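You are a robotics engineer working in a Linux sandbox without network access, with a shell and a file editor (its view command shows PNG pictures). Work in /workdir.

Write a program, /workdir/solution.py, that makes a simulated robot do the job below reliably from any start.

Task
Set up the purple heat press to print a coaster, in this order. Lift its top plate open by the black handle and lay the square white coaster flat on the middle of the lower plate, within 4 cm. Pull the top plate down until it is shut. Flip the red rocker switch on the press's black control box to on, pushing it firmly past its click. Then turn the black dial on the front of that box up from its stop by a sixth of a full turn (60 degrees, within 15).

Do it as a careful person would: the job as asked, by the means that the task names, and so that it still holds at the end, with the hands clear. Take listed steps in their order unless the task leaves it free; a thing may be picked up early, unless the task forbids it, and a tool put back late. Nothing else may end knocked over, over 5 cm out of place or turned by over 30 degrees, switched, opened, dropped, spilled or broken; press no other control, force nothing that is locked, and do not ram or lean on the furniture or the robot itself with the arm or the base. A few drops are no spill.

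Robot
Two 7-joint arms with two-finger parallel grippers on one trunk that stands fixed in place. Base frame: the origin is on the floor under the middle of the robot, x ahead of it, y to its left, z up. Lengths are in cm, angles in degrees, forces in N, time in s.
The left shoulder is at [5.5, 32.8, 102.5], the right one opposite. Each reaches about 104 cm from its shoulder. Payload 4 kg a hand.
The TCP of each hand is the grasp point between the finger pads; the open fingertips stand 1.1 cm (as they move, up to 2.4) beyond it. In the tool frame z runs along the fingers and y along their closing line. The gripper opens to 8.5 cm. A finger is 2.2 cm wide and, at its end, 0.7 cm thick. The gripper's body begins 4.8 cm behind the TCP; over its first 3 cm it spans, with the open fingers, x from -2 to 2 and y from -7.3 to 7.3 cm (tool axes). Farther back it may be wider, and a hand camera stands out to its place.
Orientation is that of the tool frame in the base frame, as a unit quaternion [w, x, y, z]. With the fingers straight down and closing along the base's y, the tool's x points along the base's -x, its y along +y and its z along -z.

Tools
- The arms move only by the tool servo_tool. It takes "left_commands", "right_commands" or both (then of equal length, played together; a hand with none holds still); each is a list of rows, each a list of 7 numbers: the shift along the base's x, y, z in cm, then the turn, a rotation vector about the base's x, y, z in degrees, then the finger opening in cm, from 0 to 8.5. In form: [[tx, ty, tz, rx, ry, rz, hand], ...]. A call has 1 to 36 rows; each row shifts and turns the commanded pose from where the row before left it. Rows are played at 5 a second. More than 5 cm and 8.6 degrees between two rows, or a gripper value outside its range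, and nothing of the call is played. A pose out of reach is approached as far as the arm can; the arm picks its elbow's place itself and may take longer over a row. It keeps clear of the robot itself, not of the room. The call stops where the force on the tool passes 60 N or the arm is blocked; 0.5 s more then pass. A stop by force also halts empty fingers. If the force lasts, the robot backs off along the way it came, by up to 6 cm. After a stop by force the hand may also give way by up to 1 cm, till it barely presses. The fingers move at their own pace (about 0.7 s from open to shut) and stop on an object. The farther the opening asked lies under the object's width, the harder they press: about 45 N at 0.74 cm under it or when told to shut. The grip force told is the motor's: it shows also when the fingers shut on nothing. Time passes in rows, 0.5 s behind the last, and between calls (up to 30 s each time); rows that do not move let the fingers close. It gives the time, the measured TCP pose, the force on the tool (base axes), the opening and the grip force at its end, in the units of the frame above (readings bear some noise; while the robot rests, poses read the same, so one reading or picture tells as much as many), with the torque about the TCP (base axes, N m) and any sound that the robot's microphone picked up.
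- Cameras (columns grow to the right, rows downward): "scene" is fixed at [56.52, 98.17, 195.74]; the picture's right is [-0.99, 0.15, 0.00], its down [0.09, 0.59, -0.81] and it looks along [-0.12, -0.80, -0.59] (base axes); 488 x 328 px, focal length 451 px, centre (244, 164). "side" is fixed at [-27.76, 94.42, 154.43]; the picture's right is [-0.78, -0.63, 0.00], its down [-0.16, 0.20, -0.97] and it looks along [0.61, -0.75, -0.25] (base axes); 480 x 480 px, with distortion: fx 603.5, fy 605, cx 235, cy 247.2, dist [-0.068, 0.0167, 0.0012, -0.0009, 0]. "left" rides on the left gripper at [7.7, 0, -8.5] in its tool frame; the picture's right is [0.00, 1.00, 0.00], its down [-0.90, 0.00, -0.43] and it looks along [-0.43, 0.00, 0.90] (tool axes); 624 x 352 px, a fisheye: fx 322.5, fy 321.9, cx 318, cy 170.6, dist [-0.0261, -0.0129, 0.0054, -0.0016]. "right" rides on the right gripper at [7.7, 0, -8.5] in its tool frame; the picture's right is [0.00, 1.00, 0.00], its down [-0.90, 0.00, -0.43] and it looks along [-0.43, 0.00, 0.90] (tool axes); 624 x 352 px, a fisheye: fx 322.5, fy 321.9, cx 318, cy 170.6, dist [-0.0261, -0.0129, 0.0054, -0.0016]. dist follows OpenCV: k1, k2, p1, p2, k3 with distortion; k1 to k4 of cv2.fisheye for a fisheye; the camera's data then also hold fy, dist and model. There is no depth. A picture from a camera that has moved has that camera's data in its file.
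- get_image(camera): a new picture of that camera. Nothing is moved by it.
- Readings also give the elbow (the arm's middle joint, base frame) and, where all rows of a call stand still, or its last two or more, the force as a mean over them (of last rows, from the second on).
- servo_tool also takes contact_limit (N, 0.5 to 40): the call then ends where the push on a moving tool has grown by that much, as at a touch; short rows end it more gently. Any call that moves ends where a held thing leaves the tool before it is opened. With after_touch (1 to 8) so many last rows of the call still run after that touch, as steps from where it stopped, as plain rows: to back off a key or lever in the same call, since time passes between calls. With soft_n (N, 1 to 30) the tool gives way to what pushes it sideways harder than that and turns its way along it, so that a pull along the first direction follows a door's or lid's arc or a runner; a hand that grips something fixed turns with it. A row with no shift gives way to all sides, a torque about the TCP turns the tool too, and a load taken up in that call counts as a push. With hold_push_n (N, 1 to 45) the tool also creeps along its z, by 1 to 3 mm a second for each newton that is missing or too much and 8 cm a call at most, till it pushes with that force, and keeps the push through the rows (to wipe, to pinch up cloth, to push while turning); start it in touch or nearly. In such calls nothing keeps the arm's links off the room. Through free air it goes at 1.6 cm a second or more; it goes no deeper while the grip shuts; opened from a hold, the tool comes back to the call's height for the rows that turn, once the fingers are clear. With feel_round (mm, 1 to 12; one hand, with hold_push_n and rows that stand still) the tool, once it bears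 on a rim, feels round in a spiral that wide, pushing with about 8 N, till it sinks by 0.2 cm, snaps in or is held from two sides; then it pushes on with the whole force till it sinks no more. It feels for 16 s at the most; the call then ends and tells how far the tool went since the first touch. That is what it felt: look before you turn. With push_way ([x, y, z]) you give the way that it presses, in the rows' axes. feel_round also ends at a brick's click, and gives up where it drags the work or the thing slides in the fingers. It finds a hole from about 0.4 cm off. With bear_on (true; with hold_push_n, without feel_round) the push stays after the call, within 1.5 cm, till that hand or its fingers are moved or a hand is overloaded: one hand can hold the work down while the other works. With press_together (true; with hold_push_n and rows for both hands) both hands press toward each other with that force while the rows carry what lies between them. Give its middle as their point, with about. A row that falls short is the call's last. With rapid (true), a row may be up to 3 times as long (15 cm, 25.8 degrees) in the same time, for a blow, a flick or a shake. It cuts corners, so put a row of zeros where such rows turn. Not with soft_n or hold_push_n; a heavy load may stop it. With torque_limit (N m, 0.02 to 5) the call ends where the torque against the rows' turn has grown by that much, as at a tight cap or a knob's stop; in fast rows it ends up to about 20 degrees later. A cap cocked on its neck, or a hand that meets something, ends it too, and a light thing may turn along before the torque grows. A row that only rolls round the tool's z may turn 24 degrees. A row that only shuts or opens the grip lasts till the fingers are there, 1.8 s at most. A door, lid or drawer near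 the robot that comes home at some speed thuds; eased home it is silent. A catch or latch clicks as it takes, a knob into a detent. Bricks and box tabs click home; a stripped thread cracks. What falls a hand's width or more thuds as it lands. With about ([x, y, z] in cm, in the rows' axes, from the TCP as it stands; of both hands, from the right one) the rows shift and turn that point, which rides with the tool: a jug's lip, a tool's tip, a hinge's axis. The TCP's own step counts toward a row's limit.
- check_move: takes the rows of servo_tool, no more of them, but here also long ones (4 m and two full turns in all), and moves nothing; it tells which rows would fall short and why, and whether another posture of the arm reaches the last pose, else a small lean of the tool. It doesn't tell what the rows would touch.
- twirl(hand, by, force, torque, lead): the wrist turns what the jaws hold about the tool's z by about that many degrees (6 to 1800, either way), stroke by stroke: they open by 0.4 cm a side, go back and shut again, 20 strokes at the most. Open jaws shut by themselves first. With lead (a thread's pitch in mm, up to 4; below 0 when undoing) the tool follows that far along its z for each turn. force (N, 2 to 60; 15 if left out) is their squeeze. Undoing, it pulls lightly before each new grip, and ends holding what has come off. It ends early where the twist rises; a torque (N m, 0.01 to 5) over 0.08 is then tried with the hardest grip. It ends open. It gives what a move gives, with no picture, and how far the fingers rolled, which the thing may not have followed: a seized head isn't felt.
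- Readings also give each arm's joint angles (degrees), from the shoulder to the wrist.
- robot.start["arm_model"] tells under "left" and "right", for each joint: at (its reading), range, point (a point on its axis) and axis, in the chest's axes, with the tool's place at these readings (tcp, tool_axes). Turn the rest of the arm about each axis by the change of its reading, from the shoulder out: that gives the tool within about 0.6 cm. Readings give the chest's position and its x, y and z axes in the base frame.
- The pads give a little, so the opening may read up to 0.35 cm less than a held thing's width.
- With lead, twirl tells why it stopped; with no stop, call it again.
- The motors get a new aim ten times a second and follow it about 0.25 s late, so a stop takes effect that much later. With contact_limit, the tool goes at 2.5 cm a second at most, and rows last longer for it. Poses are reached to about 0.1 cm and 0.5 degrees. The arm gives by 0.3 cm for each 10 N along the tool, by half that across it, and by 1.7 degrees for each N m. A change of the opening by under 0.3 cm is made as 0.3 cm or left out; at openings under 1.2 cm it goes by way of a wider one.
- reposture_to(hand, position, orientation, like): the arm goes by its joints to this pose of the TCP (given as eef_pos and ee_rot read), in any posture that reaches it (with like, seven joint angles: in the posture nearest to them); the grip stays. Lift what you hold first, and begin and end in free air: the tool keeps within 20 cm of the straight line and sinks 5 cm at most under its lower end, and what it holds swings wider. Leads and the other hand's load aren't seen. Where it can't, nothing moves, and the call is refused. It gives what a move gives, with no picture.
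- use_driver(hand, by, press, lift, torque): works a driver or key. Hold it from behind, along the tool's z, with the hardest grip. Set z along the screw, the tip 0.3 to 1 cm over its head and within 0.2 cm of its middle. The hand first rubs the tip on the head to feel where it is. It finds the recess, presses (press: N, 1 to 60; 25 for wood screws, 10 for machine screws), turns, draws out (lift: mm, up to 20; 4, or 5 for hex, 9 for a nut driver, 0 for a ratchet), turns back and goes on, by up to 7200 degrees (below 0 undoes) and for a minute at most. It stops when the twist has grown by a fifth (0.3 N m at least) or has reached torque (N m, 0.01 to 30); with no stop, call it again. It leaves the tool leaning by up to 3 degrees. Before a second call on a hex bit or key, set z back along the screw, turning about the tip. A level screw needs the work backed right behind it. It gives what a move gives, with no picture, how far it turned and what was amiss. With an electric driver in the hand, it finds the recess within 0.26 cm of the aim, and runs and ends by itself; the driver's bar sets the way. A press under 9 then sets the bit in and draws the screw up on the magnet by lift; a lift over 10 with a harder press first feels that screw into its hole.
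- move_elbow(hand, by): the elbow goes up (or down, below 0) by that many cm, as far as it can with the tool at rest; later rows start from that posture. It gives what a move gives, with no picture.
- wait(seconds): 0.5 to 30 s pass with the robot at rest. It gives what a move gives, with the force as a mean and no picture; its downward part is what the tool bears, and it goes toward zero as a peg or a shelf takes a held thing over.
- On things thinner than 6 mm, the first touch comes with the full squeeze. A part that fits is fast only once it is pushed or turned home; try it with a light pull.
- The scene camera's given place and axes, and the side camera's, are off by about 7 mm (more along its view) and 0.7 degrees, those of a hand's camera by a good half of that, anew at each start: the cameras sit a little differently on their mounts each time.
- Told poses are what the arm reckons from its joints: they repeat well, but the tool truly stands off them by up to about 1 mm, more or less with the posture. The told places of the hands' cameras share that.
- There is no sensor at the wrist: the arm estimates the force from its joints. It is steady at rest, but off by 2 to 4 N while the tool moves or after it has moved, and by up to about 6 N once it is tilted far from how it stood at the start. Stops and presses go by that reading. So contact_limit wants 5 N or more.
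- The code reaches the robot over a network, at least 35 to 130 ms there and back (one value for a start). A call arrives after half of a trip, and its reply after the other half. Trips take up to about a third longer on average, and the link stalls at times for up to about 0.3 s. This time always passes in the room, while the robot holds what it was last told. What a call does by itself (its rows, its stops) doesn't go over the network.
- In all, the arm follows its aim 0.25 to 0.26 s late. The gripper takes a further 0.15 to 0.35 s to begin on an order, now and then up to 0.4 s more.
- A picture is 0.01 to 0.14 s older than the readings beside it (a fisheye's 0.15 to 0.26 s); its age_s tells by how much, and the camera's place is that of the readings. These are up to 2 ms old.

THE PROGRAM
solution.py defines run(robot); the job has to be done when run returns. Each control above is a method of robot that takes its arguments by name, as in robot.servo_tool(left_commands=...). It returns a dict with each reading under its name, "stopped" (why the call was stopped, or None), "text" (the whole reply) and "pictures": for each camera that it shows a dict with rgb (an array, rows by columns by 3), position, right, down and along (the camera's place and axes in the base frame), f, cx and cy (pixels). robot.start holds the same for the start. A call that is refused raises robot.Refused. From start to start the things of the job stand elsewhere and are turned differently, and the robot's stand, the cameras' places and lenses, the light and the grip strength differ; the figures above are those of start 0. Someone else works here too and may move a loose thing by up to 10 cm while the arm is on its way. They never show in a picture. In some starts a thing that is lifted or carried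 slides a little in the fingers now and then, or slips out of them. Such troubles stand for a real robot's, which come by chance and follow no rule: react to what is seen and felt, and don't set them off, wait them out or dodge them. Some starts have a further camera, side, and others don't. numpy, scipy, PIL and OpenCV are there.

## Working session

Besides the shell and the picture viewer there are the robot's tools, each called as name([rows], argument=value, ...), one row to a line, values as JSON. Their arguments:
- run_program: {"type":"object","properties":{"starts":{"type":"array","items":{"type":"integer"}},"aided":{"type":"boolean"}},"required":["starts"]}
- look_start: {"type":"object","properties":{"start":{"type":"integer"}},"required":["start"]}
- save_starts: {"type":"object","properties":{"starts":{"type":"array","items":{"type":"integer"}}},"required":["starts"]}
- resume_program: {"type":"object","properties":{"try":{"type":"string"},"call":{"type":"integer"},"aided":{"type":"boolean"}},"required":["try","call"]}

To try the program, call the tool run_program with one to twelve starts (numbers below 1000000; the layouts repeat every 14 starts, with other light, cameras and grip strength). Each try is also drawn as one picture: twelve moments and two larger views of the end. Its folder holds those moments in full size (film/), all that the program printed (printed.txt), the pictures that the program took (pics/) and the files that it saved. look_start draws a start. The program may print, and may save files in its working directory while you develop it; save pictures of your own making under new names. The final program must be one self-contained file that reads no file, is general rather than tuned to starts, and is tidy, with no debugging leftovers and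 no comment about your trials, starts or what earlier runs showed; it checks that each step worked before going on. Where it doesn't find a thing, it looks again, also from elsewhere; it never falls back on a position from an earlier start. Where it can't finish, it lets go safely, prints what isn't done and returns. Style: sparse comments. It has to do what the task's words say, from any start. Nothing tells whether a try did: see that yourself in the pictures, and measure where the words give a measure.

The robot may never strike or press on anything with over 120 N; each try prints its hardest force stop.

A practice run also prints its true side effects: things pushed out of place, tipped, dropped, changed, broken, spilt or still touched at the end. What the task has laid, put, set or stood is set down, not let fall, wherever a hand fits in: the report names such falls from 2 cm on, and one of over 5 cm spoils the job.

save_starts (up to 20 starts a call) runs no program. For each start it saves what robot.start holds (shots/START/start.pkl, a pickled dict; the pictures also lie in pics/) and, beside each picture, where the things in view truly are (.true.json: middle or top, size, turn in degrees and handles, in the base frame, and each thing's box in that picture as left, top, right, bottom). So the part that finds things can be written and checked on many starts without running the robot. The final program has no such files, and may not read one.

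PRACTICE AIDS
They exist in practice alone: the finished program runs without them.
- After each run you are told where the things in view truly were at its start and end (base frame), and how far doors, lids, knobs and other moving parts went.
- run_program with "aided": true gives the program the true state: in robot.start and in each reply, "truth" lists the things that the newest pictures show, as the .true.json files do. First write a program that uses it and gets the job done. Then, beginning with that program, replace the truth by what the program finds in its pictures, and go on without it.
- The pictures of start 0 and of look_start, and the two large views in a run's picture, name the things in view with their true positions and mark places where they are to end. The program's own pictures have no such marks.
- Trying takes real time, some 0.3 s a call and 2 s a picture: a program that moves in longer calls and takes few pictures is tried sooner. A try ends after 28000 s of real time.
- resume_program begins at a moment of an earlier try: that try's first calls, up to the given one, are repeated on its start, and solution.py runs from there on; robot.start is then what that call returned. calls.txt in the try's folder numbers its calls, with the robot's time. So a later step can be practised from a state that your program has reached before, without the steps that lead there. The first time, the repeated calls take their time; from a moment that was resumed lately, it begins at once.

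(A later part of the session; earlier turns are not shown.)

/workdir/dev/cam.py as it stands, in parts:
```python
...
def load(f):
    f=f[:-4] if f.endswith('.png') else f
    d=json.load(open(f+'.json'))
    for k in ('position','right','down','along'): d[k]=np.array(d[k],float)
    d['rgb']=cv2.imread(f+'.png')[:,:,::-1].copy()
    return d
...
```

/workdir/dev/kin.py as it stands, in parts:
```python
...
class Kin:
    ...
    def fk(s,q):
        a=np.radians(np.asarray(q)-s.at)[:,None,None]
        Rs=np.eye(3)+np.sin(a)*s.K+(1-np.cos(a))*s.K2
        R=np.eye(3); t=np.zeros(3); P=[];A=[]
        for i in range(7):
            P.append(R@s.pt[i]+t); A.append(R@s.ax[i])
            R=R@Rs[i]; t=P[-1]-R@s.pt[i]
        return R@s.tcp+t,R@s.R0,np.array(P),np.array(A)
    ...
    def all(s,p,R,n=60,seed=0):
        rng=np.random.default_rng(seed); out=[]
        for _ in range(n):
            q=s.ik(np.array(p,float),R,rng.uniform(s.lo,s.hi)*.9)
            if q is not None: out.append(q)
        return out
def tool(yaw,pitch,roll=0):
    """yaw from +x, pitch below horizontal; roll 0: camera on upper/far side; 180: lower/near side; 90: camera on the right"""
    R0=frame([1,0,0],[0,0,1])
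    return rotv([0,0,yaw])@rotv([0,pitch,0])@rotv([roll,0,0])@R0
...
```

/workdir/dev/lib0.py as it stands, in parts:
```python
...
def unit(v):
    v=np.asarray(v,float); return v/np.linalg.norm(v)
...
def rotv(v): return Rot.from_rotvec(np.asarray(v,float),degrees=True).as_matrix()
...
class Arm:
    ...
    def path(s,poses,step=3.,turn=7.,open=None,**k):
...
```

```bash
cd /workdir; cut -c1-230 runs/011_start3/log.txt; cat > dev/pk.py <<'E'
import sys,pickle,cv2,numpy as np
def sheet(run,keys,out,n=3,scale=.66):
    d=pickle.load(open(run+'/data.pkl','rb'))['pics']
    ims=[]
    for k in keys or [k for k in d if k[0]!='0']:
        if k not in d: continue
        im=cv2.resize(d[k]['rgb'][:,:,::-1],(int(624*scale),int(352*scale)),interpolation=cv2.INTER_AREA if scale<1 else cv2.INTER_CUBIC).copy()
        cv2.putText(im,k,(5,16),0,0.5,(0,255,255),1); ims.append(im)
    while len(ims)%n: ims.append(np.zeros_like(ims[0]))
    cv2.imwrite(out,np.vstack([np.hstack(ims[i:i+n]) for i in range(0,len(ims),n)]))
if __name__=='__main__':
    sheet(sys.argv[1],sys.argv[5:],sys.argv[2],int(sys.argv[3]),float(sys.argv[4]))
E
python3 dev/pk.py runs/011_start3 view/a.png 4 .62
```

```text
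LO t 11.8 p [ 29.97  35.06 127.99] yaw/pitch -44.9 30.1 f [0.1 1.  1.1] w 8.51 gf 0.1 q [ 40 -49  39 104 -10  70  45]
RO t 19.2 p [ 29.99 -34.99 127.98] yaw/pitch 35.0 30.1 f [2.2 3.2 0.9] w 8.51 gf 0.0 q [ 30 -48  32 108 -11  65  40]
R1 t 21.6 p [ 49.98 -30.95 120.02] yaw/pitch 40.2 42.0 f [1.9 1.7 0.8] w 8.51 gf 0.0 q [ 66 -21  68 101 -17  53  53]
R2 t 26.0 p [ 54.95  -7.04 124.71] yaw/pitch 25.1 71.5 f [ 2.6  1.3 -0.8] w 5.52 gf 0.0 q [  41   24   27   42  -13   97 -110]
at t 28.8 p [ 62.16  -4.94 111.02] yaw/pitch 25.4 71.2 f [0.7 1.4 0.7] w 5.52 gf 0.0 q [  40   32   27   57  -17   76 -106]
grip t 30.2 p [ 62.13  -4.94 111.03] yaw/pitch 25.3 71.3 f [0.9 1.2 0.4] w 2.11 gf 23.4 q [  40   32   27   57  -17   76 -106]
open 3 t 31.9 p [ 62.13  -4.94 111.03] yaw/pitch 25.2 72.1 f [-12.   -3.2 -16.2] w 2.11 gf 23.7 q [  40   32   27   56  -17   77 -106]
open 5 t 33.3 p [ 62.28  -4.94 111.54] yaw/pitch 25.7 73.0 f [-19.   -4.9 -22.3] w 2.11 gf 24.5 q [  39   33   27   52  -17   80 -106]
open 7 t 34.7 p [ 63.05  -4.94 113.7 ] yaw/pitch 24.9 72.3 f [-8.1 -3.5 -6.4] w 2.11 gf 24.1 q [  38   34   27   47  -18   84 -107]
open 9 t 36.0 p [ 63.55  -4.94 114.91] yaw/pitch 25.4 71.9 f [-6.3 -3.2 -2.4] w 2.11 gf 24.0 q [  36   35   27   43  -18   86 -107]
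open 20 t 37.9 p [ 66.38  -4.95 120.13] yaw/pitch 17.7 62.5 f [-9.3 -1.4 -0.2] w 2.16 gf 23.1 q [  38   33   29   41  -16   81 -107]
open 50 t 41.3 p [ 78.74  -4.93 129.07] yaw/pitch 9.9 35.2 f [-4.4 -0.6 -4.3] w 2.16 gf 23.4 q [  38   35   32   39  -11   55 -104]
away t 44.7 p [ 64.09  -8.79 132.66] yaw/pitch 10.0 34.5 f [2.1 2.9 0.9] w 4.51 gf 0.0 q [  59   11   38   69    8   48 -113]
R3 t 48.6 p [ 47.98 -18.96 121.97] yaw/pitch 35.0 40.1 f [ 1.8 -0.4  1.9] w 3.04 gf 0.1 q [ 79 -26  46 106  18  42   0]
   coaster ([49.6, -24.1, 90.2], 162.0, 0)
C1 t 50.6 p [ 46.44 -28.33 107.01] yaw/pitch 54.9 57.7 f [ 1.6 -0.4  0.9] w 3.04 gf 0.1 q [ 99 -41  73 109  25  57  26]
   coaster ([49.6, -24.1, 90.2], 162.0, 0)
C2 t 52.2 p [ 49.4  -24.34  94.96] yaw/pitch 55.2 57.9 f [ 1.   0.7 -0.3] w 3.04 gf 0.0 q [116 -42  96 119  36  34  20]
   coaster ([49.6, -24.1, 90.2], 162.0, 0)
touch t 54.8 p [ 49.49 -24.35  93.08] yaw/pitch 55.1 58.0 f [0.9 1.4 0.2] w 3.04 gf 0.1 q [118 -43  99 121  38  31  20] stopped in row 10 (right hand): the force on the tool changed by as much as was asked; the commanded pose now 
   dz [ 0.05 -0.02  0.1 ]
push t 56.0 p [ 49.53 -24.35  93.06] yaw/pitch 54.9 57.7 f [0.2 0.6 9.1] w 3.04 gf 0.0 q [117 -43 100 121  38  30  20]
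drag t 56.9 p [ 51.38 -26.2   93.04] yaw/pitch 54.8 58.1 f [-0.1  0.9  6.6] w 3.04 gf 0.4 q [117 -46 100 117  39  34  22]
drag t 57.9 p [ 51.42 -28.48  93.07] yaw/pitch 54.6 57.9 f [ 2.1  2.7 11.1] w 3.04 gf 0.7 q [114 -48  99 116  39  36  25]
C3 t 57.9 p [ 51.42 -28.48  93.07] yaw/pitch 54.6 57.9 f [ 2.1  2.7 11.1] w 3.04 gf 0.7 q [114 -48  99 116  39  36  25]
   coaster ([51.5, -28.2, 90.2], 162.0, 0)
drag t 59.4 p [ 51.44 -31.9   93.07] yaw/pitch 54.7 58.0 f [1.5 1.9 9.7] w 3.04 gf 1.1 q [110 -50  97 114  39  40  30]
C4 t 60.7 p [ 49.26 -35.05 101.74] yaw/pitch 54.3 58.4 f [1.1 1.2 0. ] w 3.04 gf 0.0 q [100 -47  83 108  30  55  34]
   coaster ([51.4, -31.7, 90.2], 161.0, 0)
out t 62.8 p [ 47.16 -47.81 104.2 ] yaw/pitch 65.1 39.5 f [2.1 1.2 1.3] w 3.04 gf 0.1 q [ 88 -62  89  92  14  72  28]
turned t 65.1 p [ 47.62 -45.89  98.29] yaw/pitch 75.3 0.1 f [ 3.6 -1.6 -1. ] w 3.04 gf 0.1 q [ 92 -88 103  87  -5  77  13]
P1 t 66.3 p [ 48.36 -43.05  90.18] yaw/pitch 74.8 -0.1 f [ 3.8 -2.7 -1.1] w 3.04 gf 0.0 q [ 94 -95 108  88  -1  72  19]
in t 69.7 p [ 50.22 -36.19  90.28] yaw/pitch 75.2 0.2 f [ 4.3 -0.2 -0.1] w 3.04 gf 0.1 q [ 98 -96 107  96  -1  61  19]
pinch t 71.1 p [ 50.2  -36.16  90.26] yaw/pitch 75.2 0.2 f [ 4.3 -0.2  0.9] w 0.48 gf 21.2 q [ 98 -96 107  96  -1  61  19]
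over t 75.7 p [ 67.76 -22.88 102.04] yaw/pitch 74.9 -0.2 f [ 4.3 -1.3 -0.4] w 0.48 gf 21.1 q [126 -87  98  80 -11  50  10]
P2 t 75.7 p [ 67.76 -22.88 102.04] yaw/pitch 74.9 -0.2 f [ 4.3 -1.3 -0.4] w 0.48 gf 21.1 q [126 -87  98  80 -11  50  10]
   coaster ([69.0, -18.4, 102.1], 161.0, 0)
laid t 79.1 p [ 67.77 -23.06  99.45] yaw/pitch 74.8 -0.2 f [4.1 0.6 1.2] w 0.48 gf 21.2 q [126 -90  99  80 -10  50  12] stopped in row 13 (right hand): the force on the tool changed by as much as was asked; the commanded pose now 
   dz [-0.03 -0.1  -0.06]
back t 81.6 p [ 65.68 -30.81  99.4 ] yaw/pitch 74.8 0.1 f [ 3.9 -0.3  1.8] w 2.99 gf 0.1 q [119 -89 100  77  -8  60  11]
up t 83.7 p [ 59.71 -32.88 109.38] yaw/pitch 60.0 20.0 f [ 3.8 -0.2  0. ] w 2.99 gf 0.0 q [104 -66  88  98   5  42  23]
D1 t 85.7 p [ 58.88 -24.02 111.01] yaw/pitch 24.6 38.2 f [4.3 1.7 0.6] w 2.99 gf 0.1 q [103 -19  90 115  11  15  11]
   coaster ([69.0, -18.6, 99.4], 161.0, 0)
D2 t 87.3 p [ 68.07 -17.5  103.97] yaw/pitch 25.5 37.8 f [2.6 1.4 0.5] w 2.99 gf 0.0 q [153 -26 137 107  18   3   3]
touch t 90.3 p [ 67.96 -17.61 102.02] yaw/pitch 25.2 37.7 f [3.9 1.6 1.3] w 2.99 gf 0.3 q [156 -27 141 109  18   0   3] stopped in row 12 (right hand): the force on the tool changed by as much as was asked; the commanded pose now 
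   dz [-0.01 -0.03  0.09]
push t 91.5 p [ 68.   -17.6  102.01] yaw/pitch 25.2 37.7 f [2.2 1.3 7.3] w 2.99 gf 0.1 q [156 -27 141 109  18   0   3]
drag t 93.3 p [ 69.43 -11.48 102.  ] yaw/pitch 25.0 37.6 f [ 0.6 -0.9  8.4] w 2.99 gf 0.2 q [175 -27 156 104  14   0   0] right hand out of reach, approached as far as the arm can: row 6 (row 6: joint 1 at its end (1 is at the sho
D3 t 94.6 p [ 61.28 -14.31 106.29] yaw/pitch 24.9 38.0 f [2.1 0.9 0.4] w 2.99 gf 0.0 q [154 -15 136 115  12   3   1]
   coaster ([70.3, -12.4, 99.4], 161.0, 0)
D4 t 97.7 p [ 48.09 -13.03 114.06] yaw/pitch 25.1 38.0 f [2.9 3.2 1.7] w 2.99 gf 0.0 q [ 60 -12  27 121  29  20 -28]
H1 t 101.5 p [ 59.91  -6.01 136.06] yaw/pitch 10.2 35.3 f [3.6 0.9 1.7] w 4.99 gf 0.0 q [  50    9   17   62   20   59 -123]
at t 105.1 p [ 78.75  -5.   129.31] yaw/pitch 9.8 35.2 f [2.  2.5 1.9] w 4.99 gf 0.0 q [  31   34   14   38    4   55 -110]
grip t 106.7 p [ 78.75  -4.99 129.14] yaw/pitch 9.8 35.4 f [1.1 2.3 2. ] w 2.11 gf 24.1 q [  31   34   14   38    4   55 -110]
close 9 t 110.8 p [ 64.11  -4.99 115.77] yaw/pitch 23.5 70.0 f [2.8 0.3 4. ] w 2.11 gf 23.2 q [  30   34    9   43   -5   84 -112]
close 4 t 113.0 p [ 62.6   -5.01 112.13] yaw/pitch 24.9 71.9 f [-7.8 -3.5 -2.2] w 2.11 gf 23.5 q [  31   32    9   52   -5   78 -112]
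close 0 t 115.2 p [ 62.18  -5.   110.99] yaw/pitch 24.5 72.0 f [-1.3 -1.8  2.6] w 2.11 gf 24.6 q [  31   31    9   55   -5   76 -113] heard: click
close -2 t 116.5 p [ 62.17  -4.99 110.96] yaw/pitch 24.4 71.1 f [ 4.5 -0.4 11.5] w 2.11 gf 23.7 q [  31   30    9   57   -5   74 -113]
H2 t 119.7 p [ 56.53  -6.55 121.54] yaw/pitch 24.8 71.4 f [1.5 0.2 0.2] w 4.49 gf 0.1 q [  33   24   10   47   -4   90 -114]
home t 123.9 p [ 30.12 -35.05 128.13] yaw/pitch 35.4 39.8 f [4.6 0.6 0.3] w 4.51 gf 0.1 q [ 56 -51  24 100  16  77   8]
L1 t 126.3 p [ 52.07  28.94 116.01] yaw/pitch -40.0 40.2 f [-0.2  0.6  0.4] w 8.51 gf 0.0 q [ 77 -24  75 108 -15  41  52]
L2 t 130.6 p [ 55.01  19.07 110.04] yaw/pitch 0.3 47.9 f [-0.5  0.4  0.8] w 8.51 gf 0.0 q [  23    3   -3  108   33   34 -118]
L3 t 133.5 p [ 53.01  19.92 106.95] yaw/pitch 0.4 35.1 f [-0.1  1.   1.1] w 3.96 gf 0.0 q [  27    2   -5  127   89   26 -108]
pre t 138.3 p [60.56 15.33 94.6 ] yaw/pitch -57.5 61.0 f [-0.1 -0.4 -0.5] w 0.0 gf 19.3 q [ -3  30 -14  94 -24  40   5]
touch t 140.7 p [61.52 15.35 94.62] yaw/pitch -57.5 61.0 f [-2.3  0.  -0.1] w 0.0 gf 19.4 q [ -3  31 -13  92 -24  40   5] stopped in row 9 (left hand): the force on the tool changed by as much as was asked; the commanded pose now 
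push t 141.7 p [61.54 15.35 94.62] yaw/pitch -58.0 61.0 f [-6.5  1.   1. ] w 0.0 gf 19.6 q [ -3  32 -13  92 -24  41   5]
push t 142.6 p [61.78 15.37 94.57] yaw/pitch -58.0 61.0 f [-5.9  0.3  0.5] w 0.0 gf 19.5 q [ -3  32 -13  91 -23  41   5] heard: click
firm t 143.4 p [61.78 15.37 94.57] yaw/pitch -58.0 61.0 f [-6.8  0.9  0.9] w 0.0 gf 19.7 q [ -3  32 -13  91 -23  41   5]
up t 145.6 p [ 58.17  19.42 103.45] yaw/pitch -57.3 61.0 f [-0.4  0.8 -0.1] w 0.0 gf 19.7 q [ -8  21 -13  90 -23  53   5]
at t 151.1 p [61.86 21.23 94.93] yaw/pitch -69.2 43.1 f [0.3 1.2 0.5] w 3.41 gf 0.1 q [-24  38 -20  94 -46  49  34]
grip t 152.3 p [61.86 21.27 94.91] yaw/pitch -69.2 43.1 f [0.  2.1 0.5] w 1.91 gf 23.5 q [-24  38 -20  94 -46  49  34]
turn t 155.3 p [61.89 19.8  95.4 ] yaw/pitch 44.1 68.7 f [-1.2  1.   2. ] w 1.91 gf 23.6 q [ 33  34  16  81  12  57 -25] heard: click
up t 158.1 p [ 58.68  16.75 106.52] yaw/pitch 44.2 68.9 f [ 0.4 -0.1  0.6] w 3.41 gf 0.1 q [ 38  28  16  70  13  75 -24]
L4 t 160.7 p [ 53.    19.89 107.  ] yaw/pitch -0.1 35.0 f [1.2 0.9 2.1] w 3.41 gf 0.0 q [  54    1   24  128   90   24 -109]
home t 163.8 p [ 30.05  35.11 127.93] yaw/pitch -45.1 30.0 f [0.  0.6 0.4] w 3.41 gf 0.0 q [ 84 -68  14 104  36  83 -11]
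```

View /workdir/view/a.png

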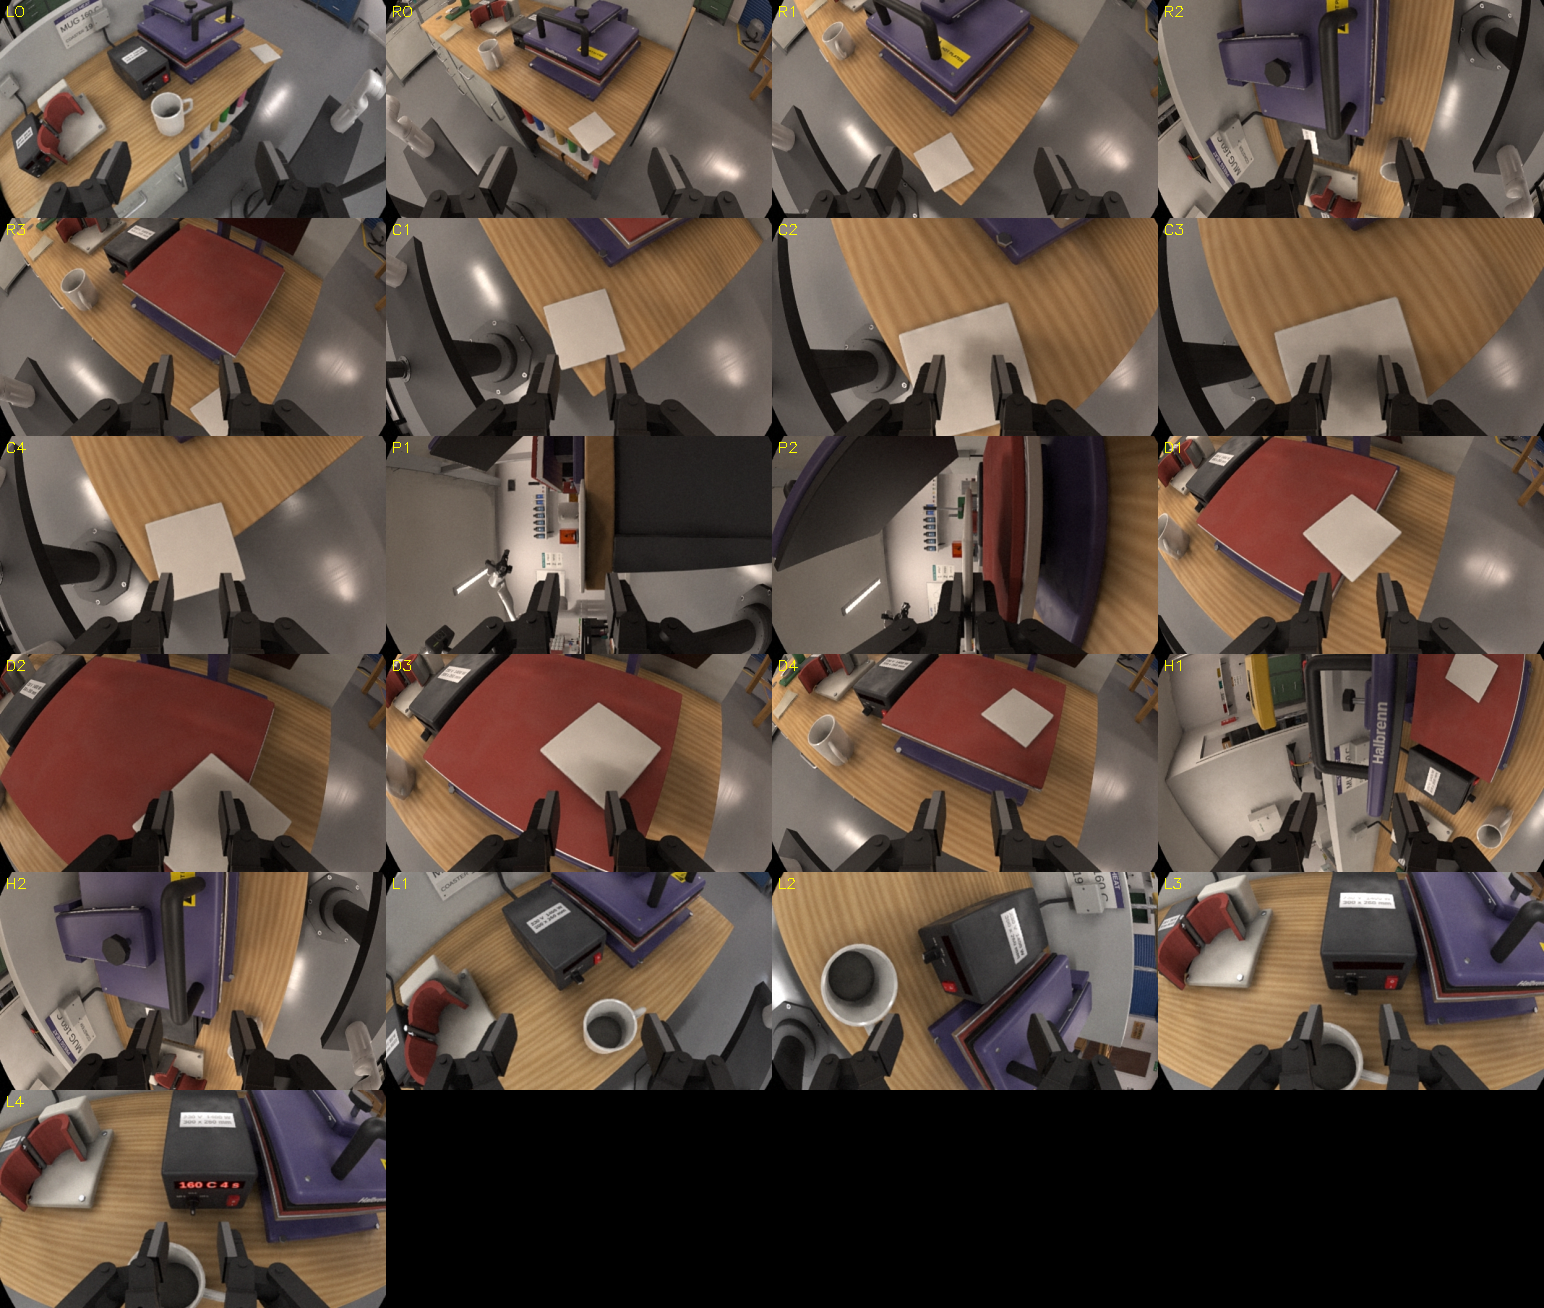

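```bash
cd /workdir
cat > dev/t3.py <<'E'
import pickle,re,numpy as np,sys
sys.path.insert(0,'dev')
from kin import *
np.set_printoptions(precision=0,suppress=True)
st=pickle.load(open('shots/3/start.pkl','rb'))
k=Kin(st,'right')
Q=[]
for l in open('runs/011_start3/log.txt'):
    m=re.search(r'^(.*?) t .* q \[(.*?)\]',l)
    if m: Q.append((m[1],np.array(m[2].split(),float)))
Q=Q[1:[n for n,_ in Q].index('L1')]
def follow(q,p,R,W):
    p0,R0,_,_=k.fk(q); w=Rot.from_matrix(R@R0.T).as_rotvec(); n=60
    for i in range(1,n+1):
        pt=p0+(p-p0)*i/n; Rt=Rot.from_rotvec(w*i/n).as_matrix()@R0
        for _ in range(2):
            p1,R1,P,A=k.fk(q)
            e=np.r_[(pt-p1)/100,Rot.from_matrix(Rt@R1.T).as_rotvec()]
            J=np.vstack([np.cross(A,p1-P).T/100,A.T])*W
            q=q+W*np.degrees(J.T@np.linalg.solve(J@J.T+1e-5*np.eye(6),e))
    return q
def swivel(q):
    P=k.fk(q)[2]; s,e,w=P[1],P[3],P[5]; u=unit(w-s); v=e-s; v-=u*(v@u); up=np.array([0,0,1.]); up-=u*(up@u); up=unit(up)
    return np.degrees(np.arctan2(np.cross(up,v)@u,up@v))
for (a,qa),(b,qb) in zip(Q,Q[1:]):
    if np.abs(qa-qb).max()<8: continue
    p,R,_,_=k.fk(qb); q=follow(qa,p,R,np.ones(7))
    print(f'{a:9s}{b:9s}',qb,q,'sw %.0f -> %.0f (minnorm %.0f)'%(swivel(qa),swivel(qb),swivel(q)))
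E
python3 dev/t3.py
```

```text
RO       R1        [ 66. -21.  68. 101. -17.  53.  53.] [ 66. -21.  68. 101. -17.  53.  53.] sw 91 -> 32 (minnorm 32)
R1       R2        [  41.   24.   27.   42.  -13.   97. -110.] [  42.   24.   29.   42.  -14.   97. -109.] sw 32 -> -16 (minnorm -17)
R2       at        [  40.   32.   27.   57.  -17.   76. -106.] [  39.   32.   26.   57.  -16.   76. -107.] sw -16 -> -16 (minnorm -15)
open 20  open 50   [  38.   35.   32.   39.  -11.   55. -104.] [  38.   35.   33.   39.  -12.   55. -104.] sw -19 -> -22 (minnorm -23)
open 50  away      [  59.   11.   38.   69.    8.   48. -113.] [  59.   11.   39.   69.    8.   48. -113.] sw -22 -> -11 (minnorm -11)
away     R3        [ 79. -26.  46. 106.  18.  42.   0.] [ 80. -27.  46. 106.  20.  42.  -1.] sw -11 -> 39 (minnorm 40)
R3       C1        [ 99. -41.  73. 109.  25.  57.  26.] [ 99. -41.  73. 109.  25.  57.  26.] sw 39 -> 59 (minnorm 58)
C1       C2        [116. -42.  96. 119.  36.  34.  20.] [116. -42.  96. 119.  36.  34.  20.] sw 59 -> 49 (minnorm 49)
drag     C4        [100. -47.  83. 108.  30.  55.  34.] [100. -47.  83. 108.  30.  55.  34.] sw 56 -> 61 (minnorm 61)
C4       out       [ 88. -62.  89.  92.  14.  72.  28.] [ 88. -62.  89.  92.  14.  72.  28.] sw 61 -> 73 (minnorm 73)
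out      turned    [ 92. -88. 103.  87.  -5.  77.  13.] [ 92. -88. 103.  87.  -5.  77.  13.] sw 73 -> 79 (minnorm 78)
P1       in        [ 98. -96. 107.  96.  -1.  61.  19.] [ 98. -96. 107.  96.  -1.  61.  19.] sw 79 -> 81 (minnorm 80)
pinch    over      [126. -87.  98.  80. -11.  50.  10.] [126. -87.  97.  80. -10.  50.   9.] sw 81 -> 82 (minnorm 83)
laid     back      [119. -89. 100.  77.  -8.  60.  11.] [119. -89. 100.  77.  -8.  60.  11.] sw 83 -> 81 (minnorm 81)
back     up        [104. -66.  88.  98.   5.  42.  23.] [104. -66.  88.  98.   4.  42.  24.] sw 81 -> 76 (minnorm 75)
up       D1        [103. -19.  90. 115.  11.  15.  11.] [103. -19.  90. 115.  11.  15.  11.] sw 76 -> 25 (minnorm 25)
D1       D2        [153. -26. 137. 107.  18.   3.   3.] [153. -26. 137. 107.  17.   3.   4.] sw 25 -> 19 (minnorm 19)
push     drag      [175. -27. 156. 104.  14.   0.   0.] [175. -27. 156. 104.  14.   0.  -0.] sw 17 -> 11 (minnorm 11)
drag     D3        [154. -15. 136. 115.  12.   3.   1.] [154. -15. 136. 115.  12.   3.   1.] sw 11 -> 11 (minnorm 11)
D3       D4        [ 60. -12.  27. 121.  29.  20. -28.] [ 61. -12.  28. 121.  30.  20. -29.] sw 11 -> 9 (minnorm 9)
D4       H1        [  50.    9.   17.   62.   20.   59. -123.] [  48.    9.   15.   62.   21.   59. -123.] sw 9 -> -4 (minnorm -4)
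H1       at        [  31.   34.   14.   38.    4.   55. -110.] [  31.   34.   14.   38.    4.   55. -110.] sw -4 -> -9 (minnorm -9)
grip     close 9   [  30.   34.    9.   43.   -5.   84. -112.] [  30.   34.    9.   43.   -5.   84. -112.] sw -9 -> -5 (minnorm -5)
close 9  close 4   [  31.   32.    9.   52.   -5.   78. -112.] [  31.   32.    9.   52.   -5.   78. -112.] sw -5 -> -5 (minnorm -5)
close -2 H2        [  33.   24.   10.   47.   -4.   90. -114.] [  33.   24.    9.   47.   -4.   90. -114.] sw -5 -> -5 (minnorm -5)
H2       home      [ 56. -51.  24. 100.  16.  77.   8.] [ 58. -52.  23. 100.  17.  78.   6.] sw -5 -> 114 (minnorm 117)
```

```bash
cd /workdir; cat > dev/sim.py <<'E'
import pickle,re,numpy as np,sys
sys.path.insert(0,'dev')
from kin import *
np.set_printoptions(precision=0,suppress=True,linewidth=200)
st=pickle.load(open('shots/3/start.pkl','rb'))
K={n:Kin(st,n) for n in('left','right')}
def follow(k,q,p,R):
    p0,R0,_,_=k.fk(q); w=Rot.from_matrix(R@R0.T).as_rotvec(); n=int(max(np.linalg.norm(p-p0)/1.2,np.linalg.norm(w)/.04))+2
    m=np.full(7,999.)
    for i in list(range(1,n+1))+[n]:
        pt=p0+(p-p0)*i/n; Rt=Rot.from_rotvec(w*i/n).as_matrix()@R0
        p1,R1,P,A=k.fk(q)
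        e=np.r_[(pt-p1)/100,Rot.from_matrix(Rt@R1.T).as_rotvec()]
        J=np.vstack([np.cross(A,p1-P).T/100,A.T])
        q=q+np.degrees(J.T@np.linalg.solve(J@J.T+1e-5*np.eye(6),e))
        m=np.minimum(m,np.minimum(q-k.lo,k.hi-q))
    return q,m
def swivel(k,q):
    P=k.fk(q)[2]; s,e,w=P[1],P[3],P[5]; u=unit(w-s); v=e-s; v-=u*(v@u); up=np.array([0,0,1.]); up-=u*(up@u); up=unit(up)
    return np.degrees(np.arctan2(np.cross(up,v)@u,up@v))
LAY=[((80,-10),(-20.4,.9)),((85,-10),(-22.1,19.8)),((95,-10),(-20.9,13.3)),((90,-5),(-22.4,-19.1)),((80,-5),(-21.2,-1.9)),((80,-15),(-22.5,3.2)),((85,0),(-21.2,-23.3)),((75,-5),(-22,-7.4)),((75,-10),(-19.8,22.4)),((85,-10),(-22,-6)),((80,-15),(-18.9,-12.8)),((75,-10),(-20.8,6.3)),((75,-10),(-22.2,-5.9)),((80,-10),(-20.1,-2.7)),((75,-15),(-22,-24)),((95,0),(-20,30))]
def right_path(O,c,home):
    px,py,pz=O+[18,0,12.5]; sh=np.array([5.5,-32.8,102.5])
    def hp(ang):
        a=np.radians(17.82+ang); return np.array([px-29.41*np.cos(a),py,pz+29.41*np.sin(a)])
    def ori(ang):
        for pitch in np.arange(78-.6*max(ang,8),20,-1.):
            R=tool(0,pitch,0)@rotv([8,0,0])@rotv([0,0,90])
            if np.linalg.norm(hp(ang)-31*R[:,2]-sh)<70: break
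        return R
    def tip(c,R): return np.array([c[0],c[1],c[2]+.25])-R@[-1.1,0,2.3]
    P=[('R1',O+[-24,-26,32],tool(40,36,0))]
    R=ori(8); P+=[('R2',hp(0)-R[:,2]*12+[-3,0,0],R),('at',hp(0),R)]
    P+=[('open',hp(a),ori(a)) for a in (8,20,35,50)]
    R=ori(50); P+=[('away',hp(50)-R[:,2]*6+[-10,-3,0],R),('R3',O+[-28,-16,30],tool(35,42,0))]
    R=tool(55,58,0); goal=O+[-20.5,-26.5,.25]
    P+=[('C1',tip(c,R)+[-3,-4,14],R),('C2',tip(c,R),R),('drag',tip(goal,R),R),('C4',tip(goal,R)+[-3,-4,12],R)]
    R=tool(75,0,90); z=R[:,2]; g=goal-z*4.9
    P+=[('out',g-z*12+[0,0,14],tool(65,40,45)),('turned',g-z*10+[0,0,8],R),('P1',g-z*7,R),('in',g,R)]
    lay=O+[-3,-13.3,9.45]-z*4.9
    P+=[('up',g+[2,3,12],R),('lay',lay,R),('back',lay-z*8,R),('up',lay-z*8+[-6,-2,10],tool(60,20,45))]
    R=tool(25,38,0); c=O+[-3,-12,9.45]
    P+=[('D1',tip(c,R)+[-9,-5,9],R),('D2',tip(c,R),R),('drag2',tip(O+[0,1.5,9.45],R),R),('D3',tip(O+[0,1.5,9.45],R)+[-12,-5,8],R)]
    R=ori(49); P+=[('H1',hp(49)-R[:,2]*8+[-12,0,2],R),('at2',hp(49),R)]
    P+=[('close',hp(a),ori(a)) for a in (35,20,8,0)]
    R=ori(8); P+=[('H2',hp(0)-R[:,2]*12+[-2,0,0],R),('home',)+home]
    return P
def left_path(O,c,home):
    def RR(lean,tilt=15): return rotv([-lean,0,0])@tool(0,90-tilt,0)
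    P=[('L1',O+[-20,34,26],tool(-40,40,0)),('L2',O+[-17,24,20],tool(0,48,-70)),('L3',O+[-19,25,17],tool(-20,38,0))]
    R=RR(25); z=R[:,2]; g=O+[-8.8,19.5,2.8]-R@[1.1,0,2.4]
    P+=[('pre',g-z*14,R),('sw',g,R),('up',g-z*12,R),('L4',O+[-19,25,17],tool(-20,38,0))]
    R=RR(45); z=R[:,2]; d=O+[-9.8,25.2,3.8]
    P+=[('pre',d-z*12,R),('dial',d-z*1.5,R)]
    R=RR(-15); z=R[:,2]
    P+=[('turn',d-z*1.5,R),('up',d-z*13,R),('L4',O+[-19,25,17],tool(-20,38,0)),('home',)+home]
    return P
def trial(n,q0,home,path,verbose=False,lays=LAY):
    k=K[n]; worst=[]
    for (px,py),(cx,cy) in lays:
        O=np.array([px-18,py,90.]); q=q0.copy(); w=(999,'',0)
        for name,p,R in path(O,O+[cx,cy,.25],home):
            q,m=follow(k,q,np.array(p,float),R)
            if m.min()<w[0]: w=(round(m.min()),name,int(m.argmin())+1)
            if verbose: print(f'{name:7s}',q,'sw %.0f'%swivel(k,q),k.fk(q)[2][3])
        worst.append(w)
    return worst
def postures(n,home):
    k=K[n]; S=[q for q in k.all(home[0],home[1],300) if q[5]>0 and abs(q[4])<120]
    out={}
    for q in S:
        s=swivel(k,q)
        key=(bool(q[1]>0),round(s/20)*20)
        if abs(s)<130 and (key not in out or abs(s-key[1])<abs(swivel(k,out[key])-key[1])): out[key]=q
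    return dict(sorted(out.items()))
if __name__=='__main__':
    from multiprocessing import Pool
    n=sys.argv[1]
    home=(np.array([38.,-35,130]),tool(35,26,0)) if n=='right' else (np.array([38.,35,130]),tool(-45,26,0))
    path=right_path if n=='right' else left_path
    S=postures(n,home); S={k:v for k,v in S.items() if (k[1]>=0 if n=='right' else k[1]<=20)}
    with Pool() as p: res=p.starmap(trial,[(n,q,home,path) for q in S.values()])
    for (key,q),w in zip(S.items(),res): print(key,q,sorted(w)[:5])
E
nproc; time python3 dev/sim.py right; python3 dev/sim.py left
```

```text
2
(False, 0) [-59. -16.   3. 105. -63.  96.  92.] [(-55, 'up', 6), (-46, 'home', 3), (-46, 'turned', 1), (-45, 'P1', 1), (-45, 'home', 3)]
(False, 20) [-19. -20.  28. 105. -54.  82.  84.] [(-83, 'home', 7), (-81, 'home', 7), (-48, 'at2', 5), (-46, 'turned', 1), (-39, 'home', 3)]
(False, 40) [  7. -26.  38. 106. -44.  70.  73.] [(-117, 'at2', 1), (-66, 'home', 7), (-61, 'home', 7), (-49, 'home', 3), (-48, 'turned', 1)]
(False, 60) [ 33. -38.  41. 106. -22.  57.  51.] [(-78, 'home', 1), (-77, 'home', 7), (-67, 'home', 1), (-51, 'home', 3), (-42, 'at2', 5)]
(False, 80) [ 48. -46.  38. 106.  -1.  54.  31.] [(-110, 'home', 1), (-59, 'home', 1), (-52, 'home', 1), (-52, 'home', 3), (-52, 'home', 3)]
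(False, 100) [ 60. -52.  34. 105.  16.  55.  14.] [(-224, 'home', 3), (-84, 'home', 1), (-73, 'home', 1), (-70, 'home', 1), (-54, 'home', 1)]
(False, 120) [ 73. -59.  27. 105.  34.  63.  -4.] [(-225, 'home', 3), (-217, 'home', 3), (-97, 'home', 1), (-83, 'home', 1), (-75, 'home', 7)]
(True, 0) [ 122.   15. -172.  105.  -62.  100.   94.] [(-191, 'home', 1), (-171, 'home', 3), (-170, 'home', 3), (-166, 'home', 3), (-145, 'lay', 3)]
(True, 20) [ 166.   19. -145.  104.  -53.   84.   85.] [(-228, 'H2', 3), (-208, 'home', 1), (-179, 'home', 3), (-171, 'home', 1), (-168, 'home', 3)]
(True, 40) [-166.   26. -135.  104.  -42.   70.   74.] [(-178, 'home', 3), (-178, 'home', 3), (-170, 'home', 3), (-143, 'D1', 3), (-122, 'open', 1)]
(True, 60) [-145.   36. -134.  104.  -23.   58.   55.] [(-168, 'home', 3), (-146, 'D1', 3), (-118, 'open', 1), (-117, 'at2', 1), (-80, 'at', 3)]
(True, 80) [-131.   44. -137.  104.   -5.   54.   37.] [(-150, 'D1', 3), (-66, 'R2', 3), (-49, 'turned', 1), (-49, 'turned', 1), (-48, 'P1', 1)]
(True, 100) [-119.   51. -142.  104.   15.   55.   18.] [(-117, 'at2', 1), (-46, 'P1', 1), (-43, 'turned', 1), (-35, 'R2', 3), (-33, 'turned', 1)]
(True, 120) [-106.   57. -148.  104.   33.   60.   -0.] [(-117, 'at2', 1), (-71, 'home', 7), (-50, 'home', 3), (-21, 'home', 7), (-13, 'home', 7)]
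(False, -120) [ 76. -60.  33. 101.  25.  65.  10.] [(-86, 'home', 1), (-86, 'home', 1), (-85, 'home', 1), (-74, 'home', 1), (-74, 'home', 1)]
(False, -100) [ 65. -53.  41. 101.   8.  61.  28.] [(-88, 'home', 1), (-88, 'home', 1), (-88, 'home', 1), (-84, 'home', 1), (-78, 'home', 1)]
(False, -80) [ 52. -44.  48. 101. -11.  61.  47.] [(-83, 'home', 1), (-83, 'home', 1), (-83, 'home', 1), (-79, 'home', 1), (-79, 'home', 1)]
(False, -60) [ 36. -33.  52. 101. -32.  69.  68.] [(-73, 'home', 1), (-73, 'home', 1), (-69, 'home', 1), (-66, 'home', 1), (-66, 'home', 1)]
(False, -40) [ 19. -23.  52. 101. -45.  79.  81.] [(-76, 'home', 1), (-76, 'home', 1), (-71, 'home', 1), (-62, 'home', 3), (-61, 'home', 3)]
(False, -20) [ -3. -15.  43. 101. -54.  89.  89.] [(-64, 'home', 3), (-64, 'home', 3), (-48, 'home', 3), (-48, 'home', 3), (2, 'L4', 4)]
(False, 0) [-55.  -9.   4. 100. -62. 103.  97.] [(-48, 'L4', 3), (2, 'L4', 4), (5, 'L4', 4), (5, 'L4', 4), (5, 'L4', 4)]
(False, 20) [-109.  -11.  -37.   99.  -68.  114.  103.] [(-18, 'pre', 6), (-16, 'L2', 6), (-16, 'L2', 6), (-16, 'L2', 6), (-13, 'L2', 6)]
(True, -120) [-100.   60. -144.   99.   28.   65.   10.] [(-64, 'L2', 3), (-48, 'L2', 3), (-48, 'L2', 3), (-48, 'L2', 3), (-32, 'L2', 3)]
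(True, -100) [-112.   52. -136.   99.    9.   60.   29.] [(-83, 'L2', 3), (-83, 'L2', 3), (-68, 'L2', 3), (-63, 'L2', 3), (-63, 'L2', 3)]
(True, -80) [-124.   43. -128.   99.  -11.   62.   49.] [(-76, 'L2', 3), (-76, 'L2', 3), (-66, 'L2', 3), (-66, 'L2', 3), (-64, 'L2', 3)]
(True, -60) [-130.   39. -126.   99.  -19.   64.   56.] [(-77, 'L2', 3), (-77, 'L2', 3), (-74, 'L3', 3), (-74, 'L3', 3), (-66, 'L2', 3)]
(True, -40) [-142.   30. -121.   99.  -34.   72.   72.] [(-82, 'L2', 3), (-82, 'L2', 3), (-71, 'L2', 3), (-71, 'L2', 3), (-65, 'L2', 3)]
(True, -20) [ 172.   11. -135.   99.  -56.   96.   94.] [(-230, 'L4', 1), (-227, 'home', 1), (-176, 'L4', 3), (-167, 'home', 1), (-167, 'home', 1)]
(True, 0) [ 128.    9. -169.  100.  -61.  106.   99.] [(-170, 'L4', 3), (-156, 'home', 3), (-123, 'dial', 3), (-123, 'dial', 3), (-116, 'dial', 3)]
(True, 20) [ 88.  11. 160. 101. -65. 114. 103.] [(-13, 'up', 1), (-7, 'home', 3), (-7, 'pre', 6), (-5, 'home', 3), (-4, 'L2', 6)]
real	0m14.181s
user	0m23.891s
sys	0m0.068s
```

```bash
cd /workdir; cat > dev/sim2.py <<'E'
from sim import *
def set_swivel(k,q,goal):
    p,R,_,_=k.fk(q)
    for _ in range(200):
        s=swivel(k,q)
        if abs(s-goal)<2: break
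        p1,R1,P,A=k.fk(q)
        e=np.r_[(p-p1)/100,Rot.from_matrix(R@R1.T).as_rotvec()]
        J=np.vstack([np.cross(A,p1-P).T/100,A.T])
        nv=np.linalg.svd(J)[2][-1]
        if (swivel(k,q+nv*.5)-s)*(goal-s)<0: nv=-nv
        q=q+nv*2+np.degrees(J.T@np.linalg.solve(J@J.T+1e-5*np.eye(6),e))
    return q
def trial2(n,q0,home,path,sw,fix,verbose=False,lays=LAY):
    k=K[n]; worst=[]
    for (px,py),(cx,cy) in lays:
        O=np.array([px-18,py,90.]); q=q0.copy(); w=(999,'',0); lo=999; q2=999
        for name,p,R in path(O,O+[cx,cy,.25],home):
            q,m=follow(k,q,np.array(p,float),R)
            s=swivel(k,q); lo=min(lo,s*np.sign(sw))
            if name in fix and s*np.sign(sw)<abs(sw): q=set_swivel(k,q,sw)
            q2=min(q2,abs(q[1]))
            if m.min()<w[0]: w=(round(m.min()),name,int(m.argmin())+1)
            if verbose: print(f'{name:7s}',q,'sw %.0f %.0f'%(s,swivel(k,q)),k.fk(q)[2][3])
        worst.append(w+(round(lo),round(q2),px,py))
    return worst
if __name__=='__main__':
    n=sys.argv[1]
    home=(np.array([38.,-35,130]),tool(35,26,0)) if n=='right' else (np.array([38.,35,130]),tool(-45,26,0))
    path=right_path if n=='right' else left_path
    S=postures(n,home)
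    sg=1 if n=='right' else -1
    for key in S:
        if key[1]!=100*sg: continue
        for sw in (45,60,75):
            fix=('R1','R2','away','R3','C1','C4','D1','D3','H1','H2','L1','L2','L3','L4')
            print(key,S[key],sw,sorted(trial2(n,S[key],home,path,sw*sg,fix))[:5])
E
cd dev; sed -i "s#open('shots/3#open('/workdir/shots/3#" sim.py; python3 sim2.py right; python3 sim2.py left
```

```text
(False, 100) [ 60. -52.  34. 105.  16.  55.  14.] 45 [(-338, 'at2', 1, -173, 14, 75, -15), (-75, 'home', 3, -16, 0, 75, -10), (-23, 'in', 2, -148, 21, 75, -5), (-19, 'in', 2, -152, 21, 75, -10), (-15, 'home', 3, -154, 26, 85, 0)]
(False, 100) [ 60. -52.  34. 105.  16.  55.  14.] 60 [(-532, 'close', 7, -174, 9, 75, -10), (-352, 'at2', 1, -174, 11, 75, -10), (-351, 'at2', 1, -174, 11, 75, -10), (-346, 'drag2', 1, -162, 12, 75, -15), (-27, 'home', 6, -135, 28, 75, -5)]
(False, 100) [ 60. -52.  34. 105.  16.  55.  14.] 75 [(-358, 'close', 7, -164, 30, 75, -10), (-358, 'close', 7, -164, 30, 75, -10), (-357, 'H2', 7, -164, 30, 75, -10), (-353, 'drag2', 1, -152, 11, 75, -15), (-41, 'home', 6, -179, 34, 75, -5)]
(True, 100) [-119.   51. -142.  104.   15.   55.   18.] 45 [(-334, 'close', 7, -177, 0, 75, -15), (-201, 'home', 3, -143, 21, 75, -5), (-199, 'home', 3, -147, 26, 85, 0), (-194, 'home', 3, -158, 21, 80, -15), (-191, 'home', 3, -165, 22, 80, -10)]
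(True, 100) [-119.   51. -142.  104.   15.   55.   18.] 60 [(-532, 'close', 7, -173, 0, 75, -10), (-352, 'at2', 1, -173, 0, 75, -10), (-351, 'at2', 1, -173, 0, 75, -10), (-344, 'close', 7, -168, 0, 75, -15), (-207, 'home', 3, -130, 28, 75, -5)]
(True, 100) [-119.   51. -142.  104.   15.   55.   18.] 75 [(-361, 'close', 7, -179, 6, 75, -5), (-358, 'close', 7, -164, 0, 75, -10), (-358, 'close', 7, -164, 0, 75, -10), (-358, 'close', 7, -164, 0, 75, -10), (-353, 'close', 7, -157, 11, 75, -15)]
(False, -100) [ 65. -53.  41. 101.   8.  61.  28.] 45 [(-11, 'home', 6, -151, 31, 75, -15), (-10, 'home', 6, -152, 31, 75, -10), (-10, 'home', 6, -152, 31, 75, -10), (-10, 'home', 6, -152, 31, 75, -10), (-9, 'up', 1, 10, 31, 95, -10)]
(False, -100) [ 65. -53.  41. 101.   8.  61.  28.] 60 [(-23, 'home', 6, -136, 39, 75, -10), (-23, 'home', 6, -136, 39, 75, -10), (-23, 'home', 6, -136, 39, 75, -10), (-22, 'home', 6, -137, 40, 75, -15), (-19, 'home', 6, -141, 39, 75, -5)]
(False, -100) [ 65. -53.  41. 101.   8.  61.  28.] 75 [(-47, 'home', 6, -108, 45, 75, -10), (-47, 'home', 6, -108, 45, 75, -10), (-47, 'home', 6, -108, 45, 75, -10), (-43, 'home', 6, -113, 45, 75, -5), (-38, 'home', 6, -119, 45, 75, -15)]
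(True, -100) [-112.   52. -136.   99.    9.   60.   29.] 45 [(-168, 'home', 3, -5, 31, 90, -5), (-69, 'L2', 3, -154, 30, 75, -15), (-63, 'L2', 3, -180, 30, 80, -10), (-63, 'L2', 3, -180, 30, 80, -10), (-63, 'L2', 3, -8, 0, 80, -15)]
(True, -100) [-112.   52. -136.   99.    9.   60.   29.] 60 [(-172, 'home', 3, -6, 39, 90, -5), (-56, 'L2', 3, -140, 39, 75, -15), (-56, 'L2', 3, -137, 39, 75, -10), (-56, 'L2', 3, -137, 39, 75, -10), (-56, 'L2', 3, -137, 39, 75, -10)]
(True, -100) [-112.   52. -136.   99.    9.   60.   29.] 75 [(-178, 'home', 3, -10, 48, 90, -5), (-49, 'L2', 3, -110, 45, 75, -10), (-49, 'L2', 3, -110, 45, 75, -10), (-49, 'L2', 3, -110, 45, 75, -10), (-47, 'home', 6, -110, 45, 75, -5)]
```

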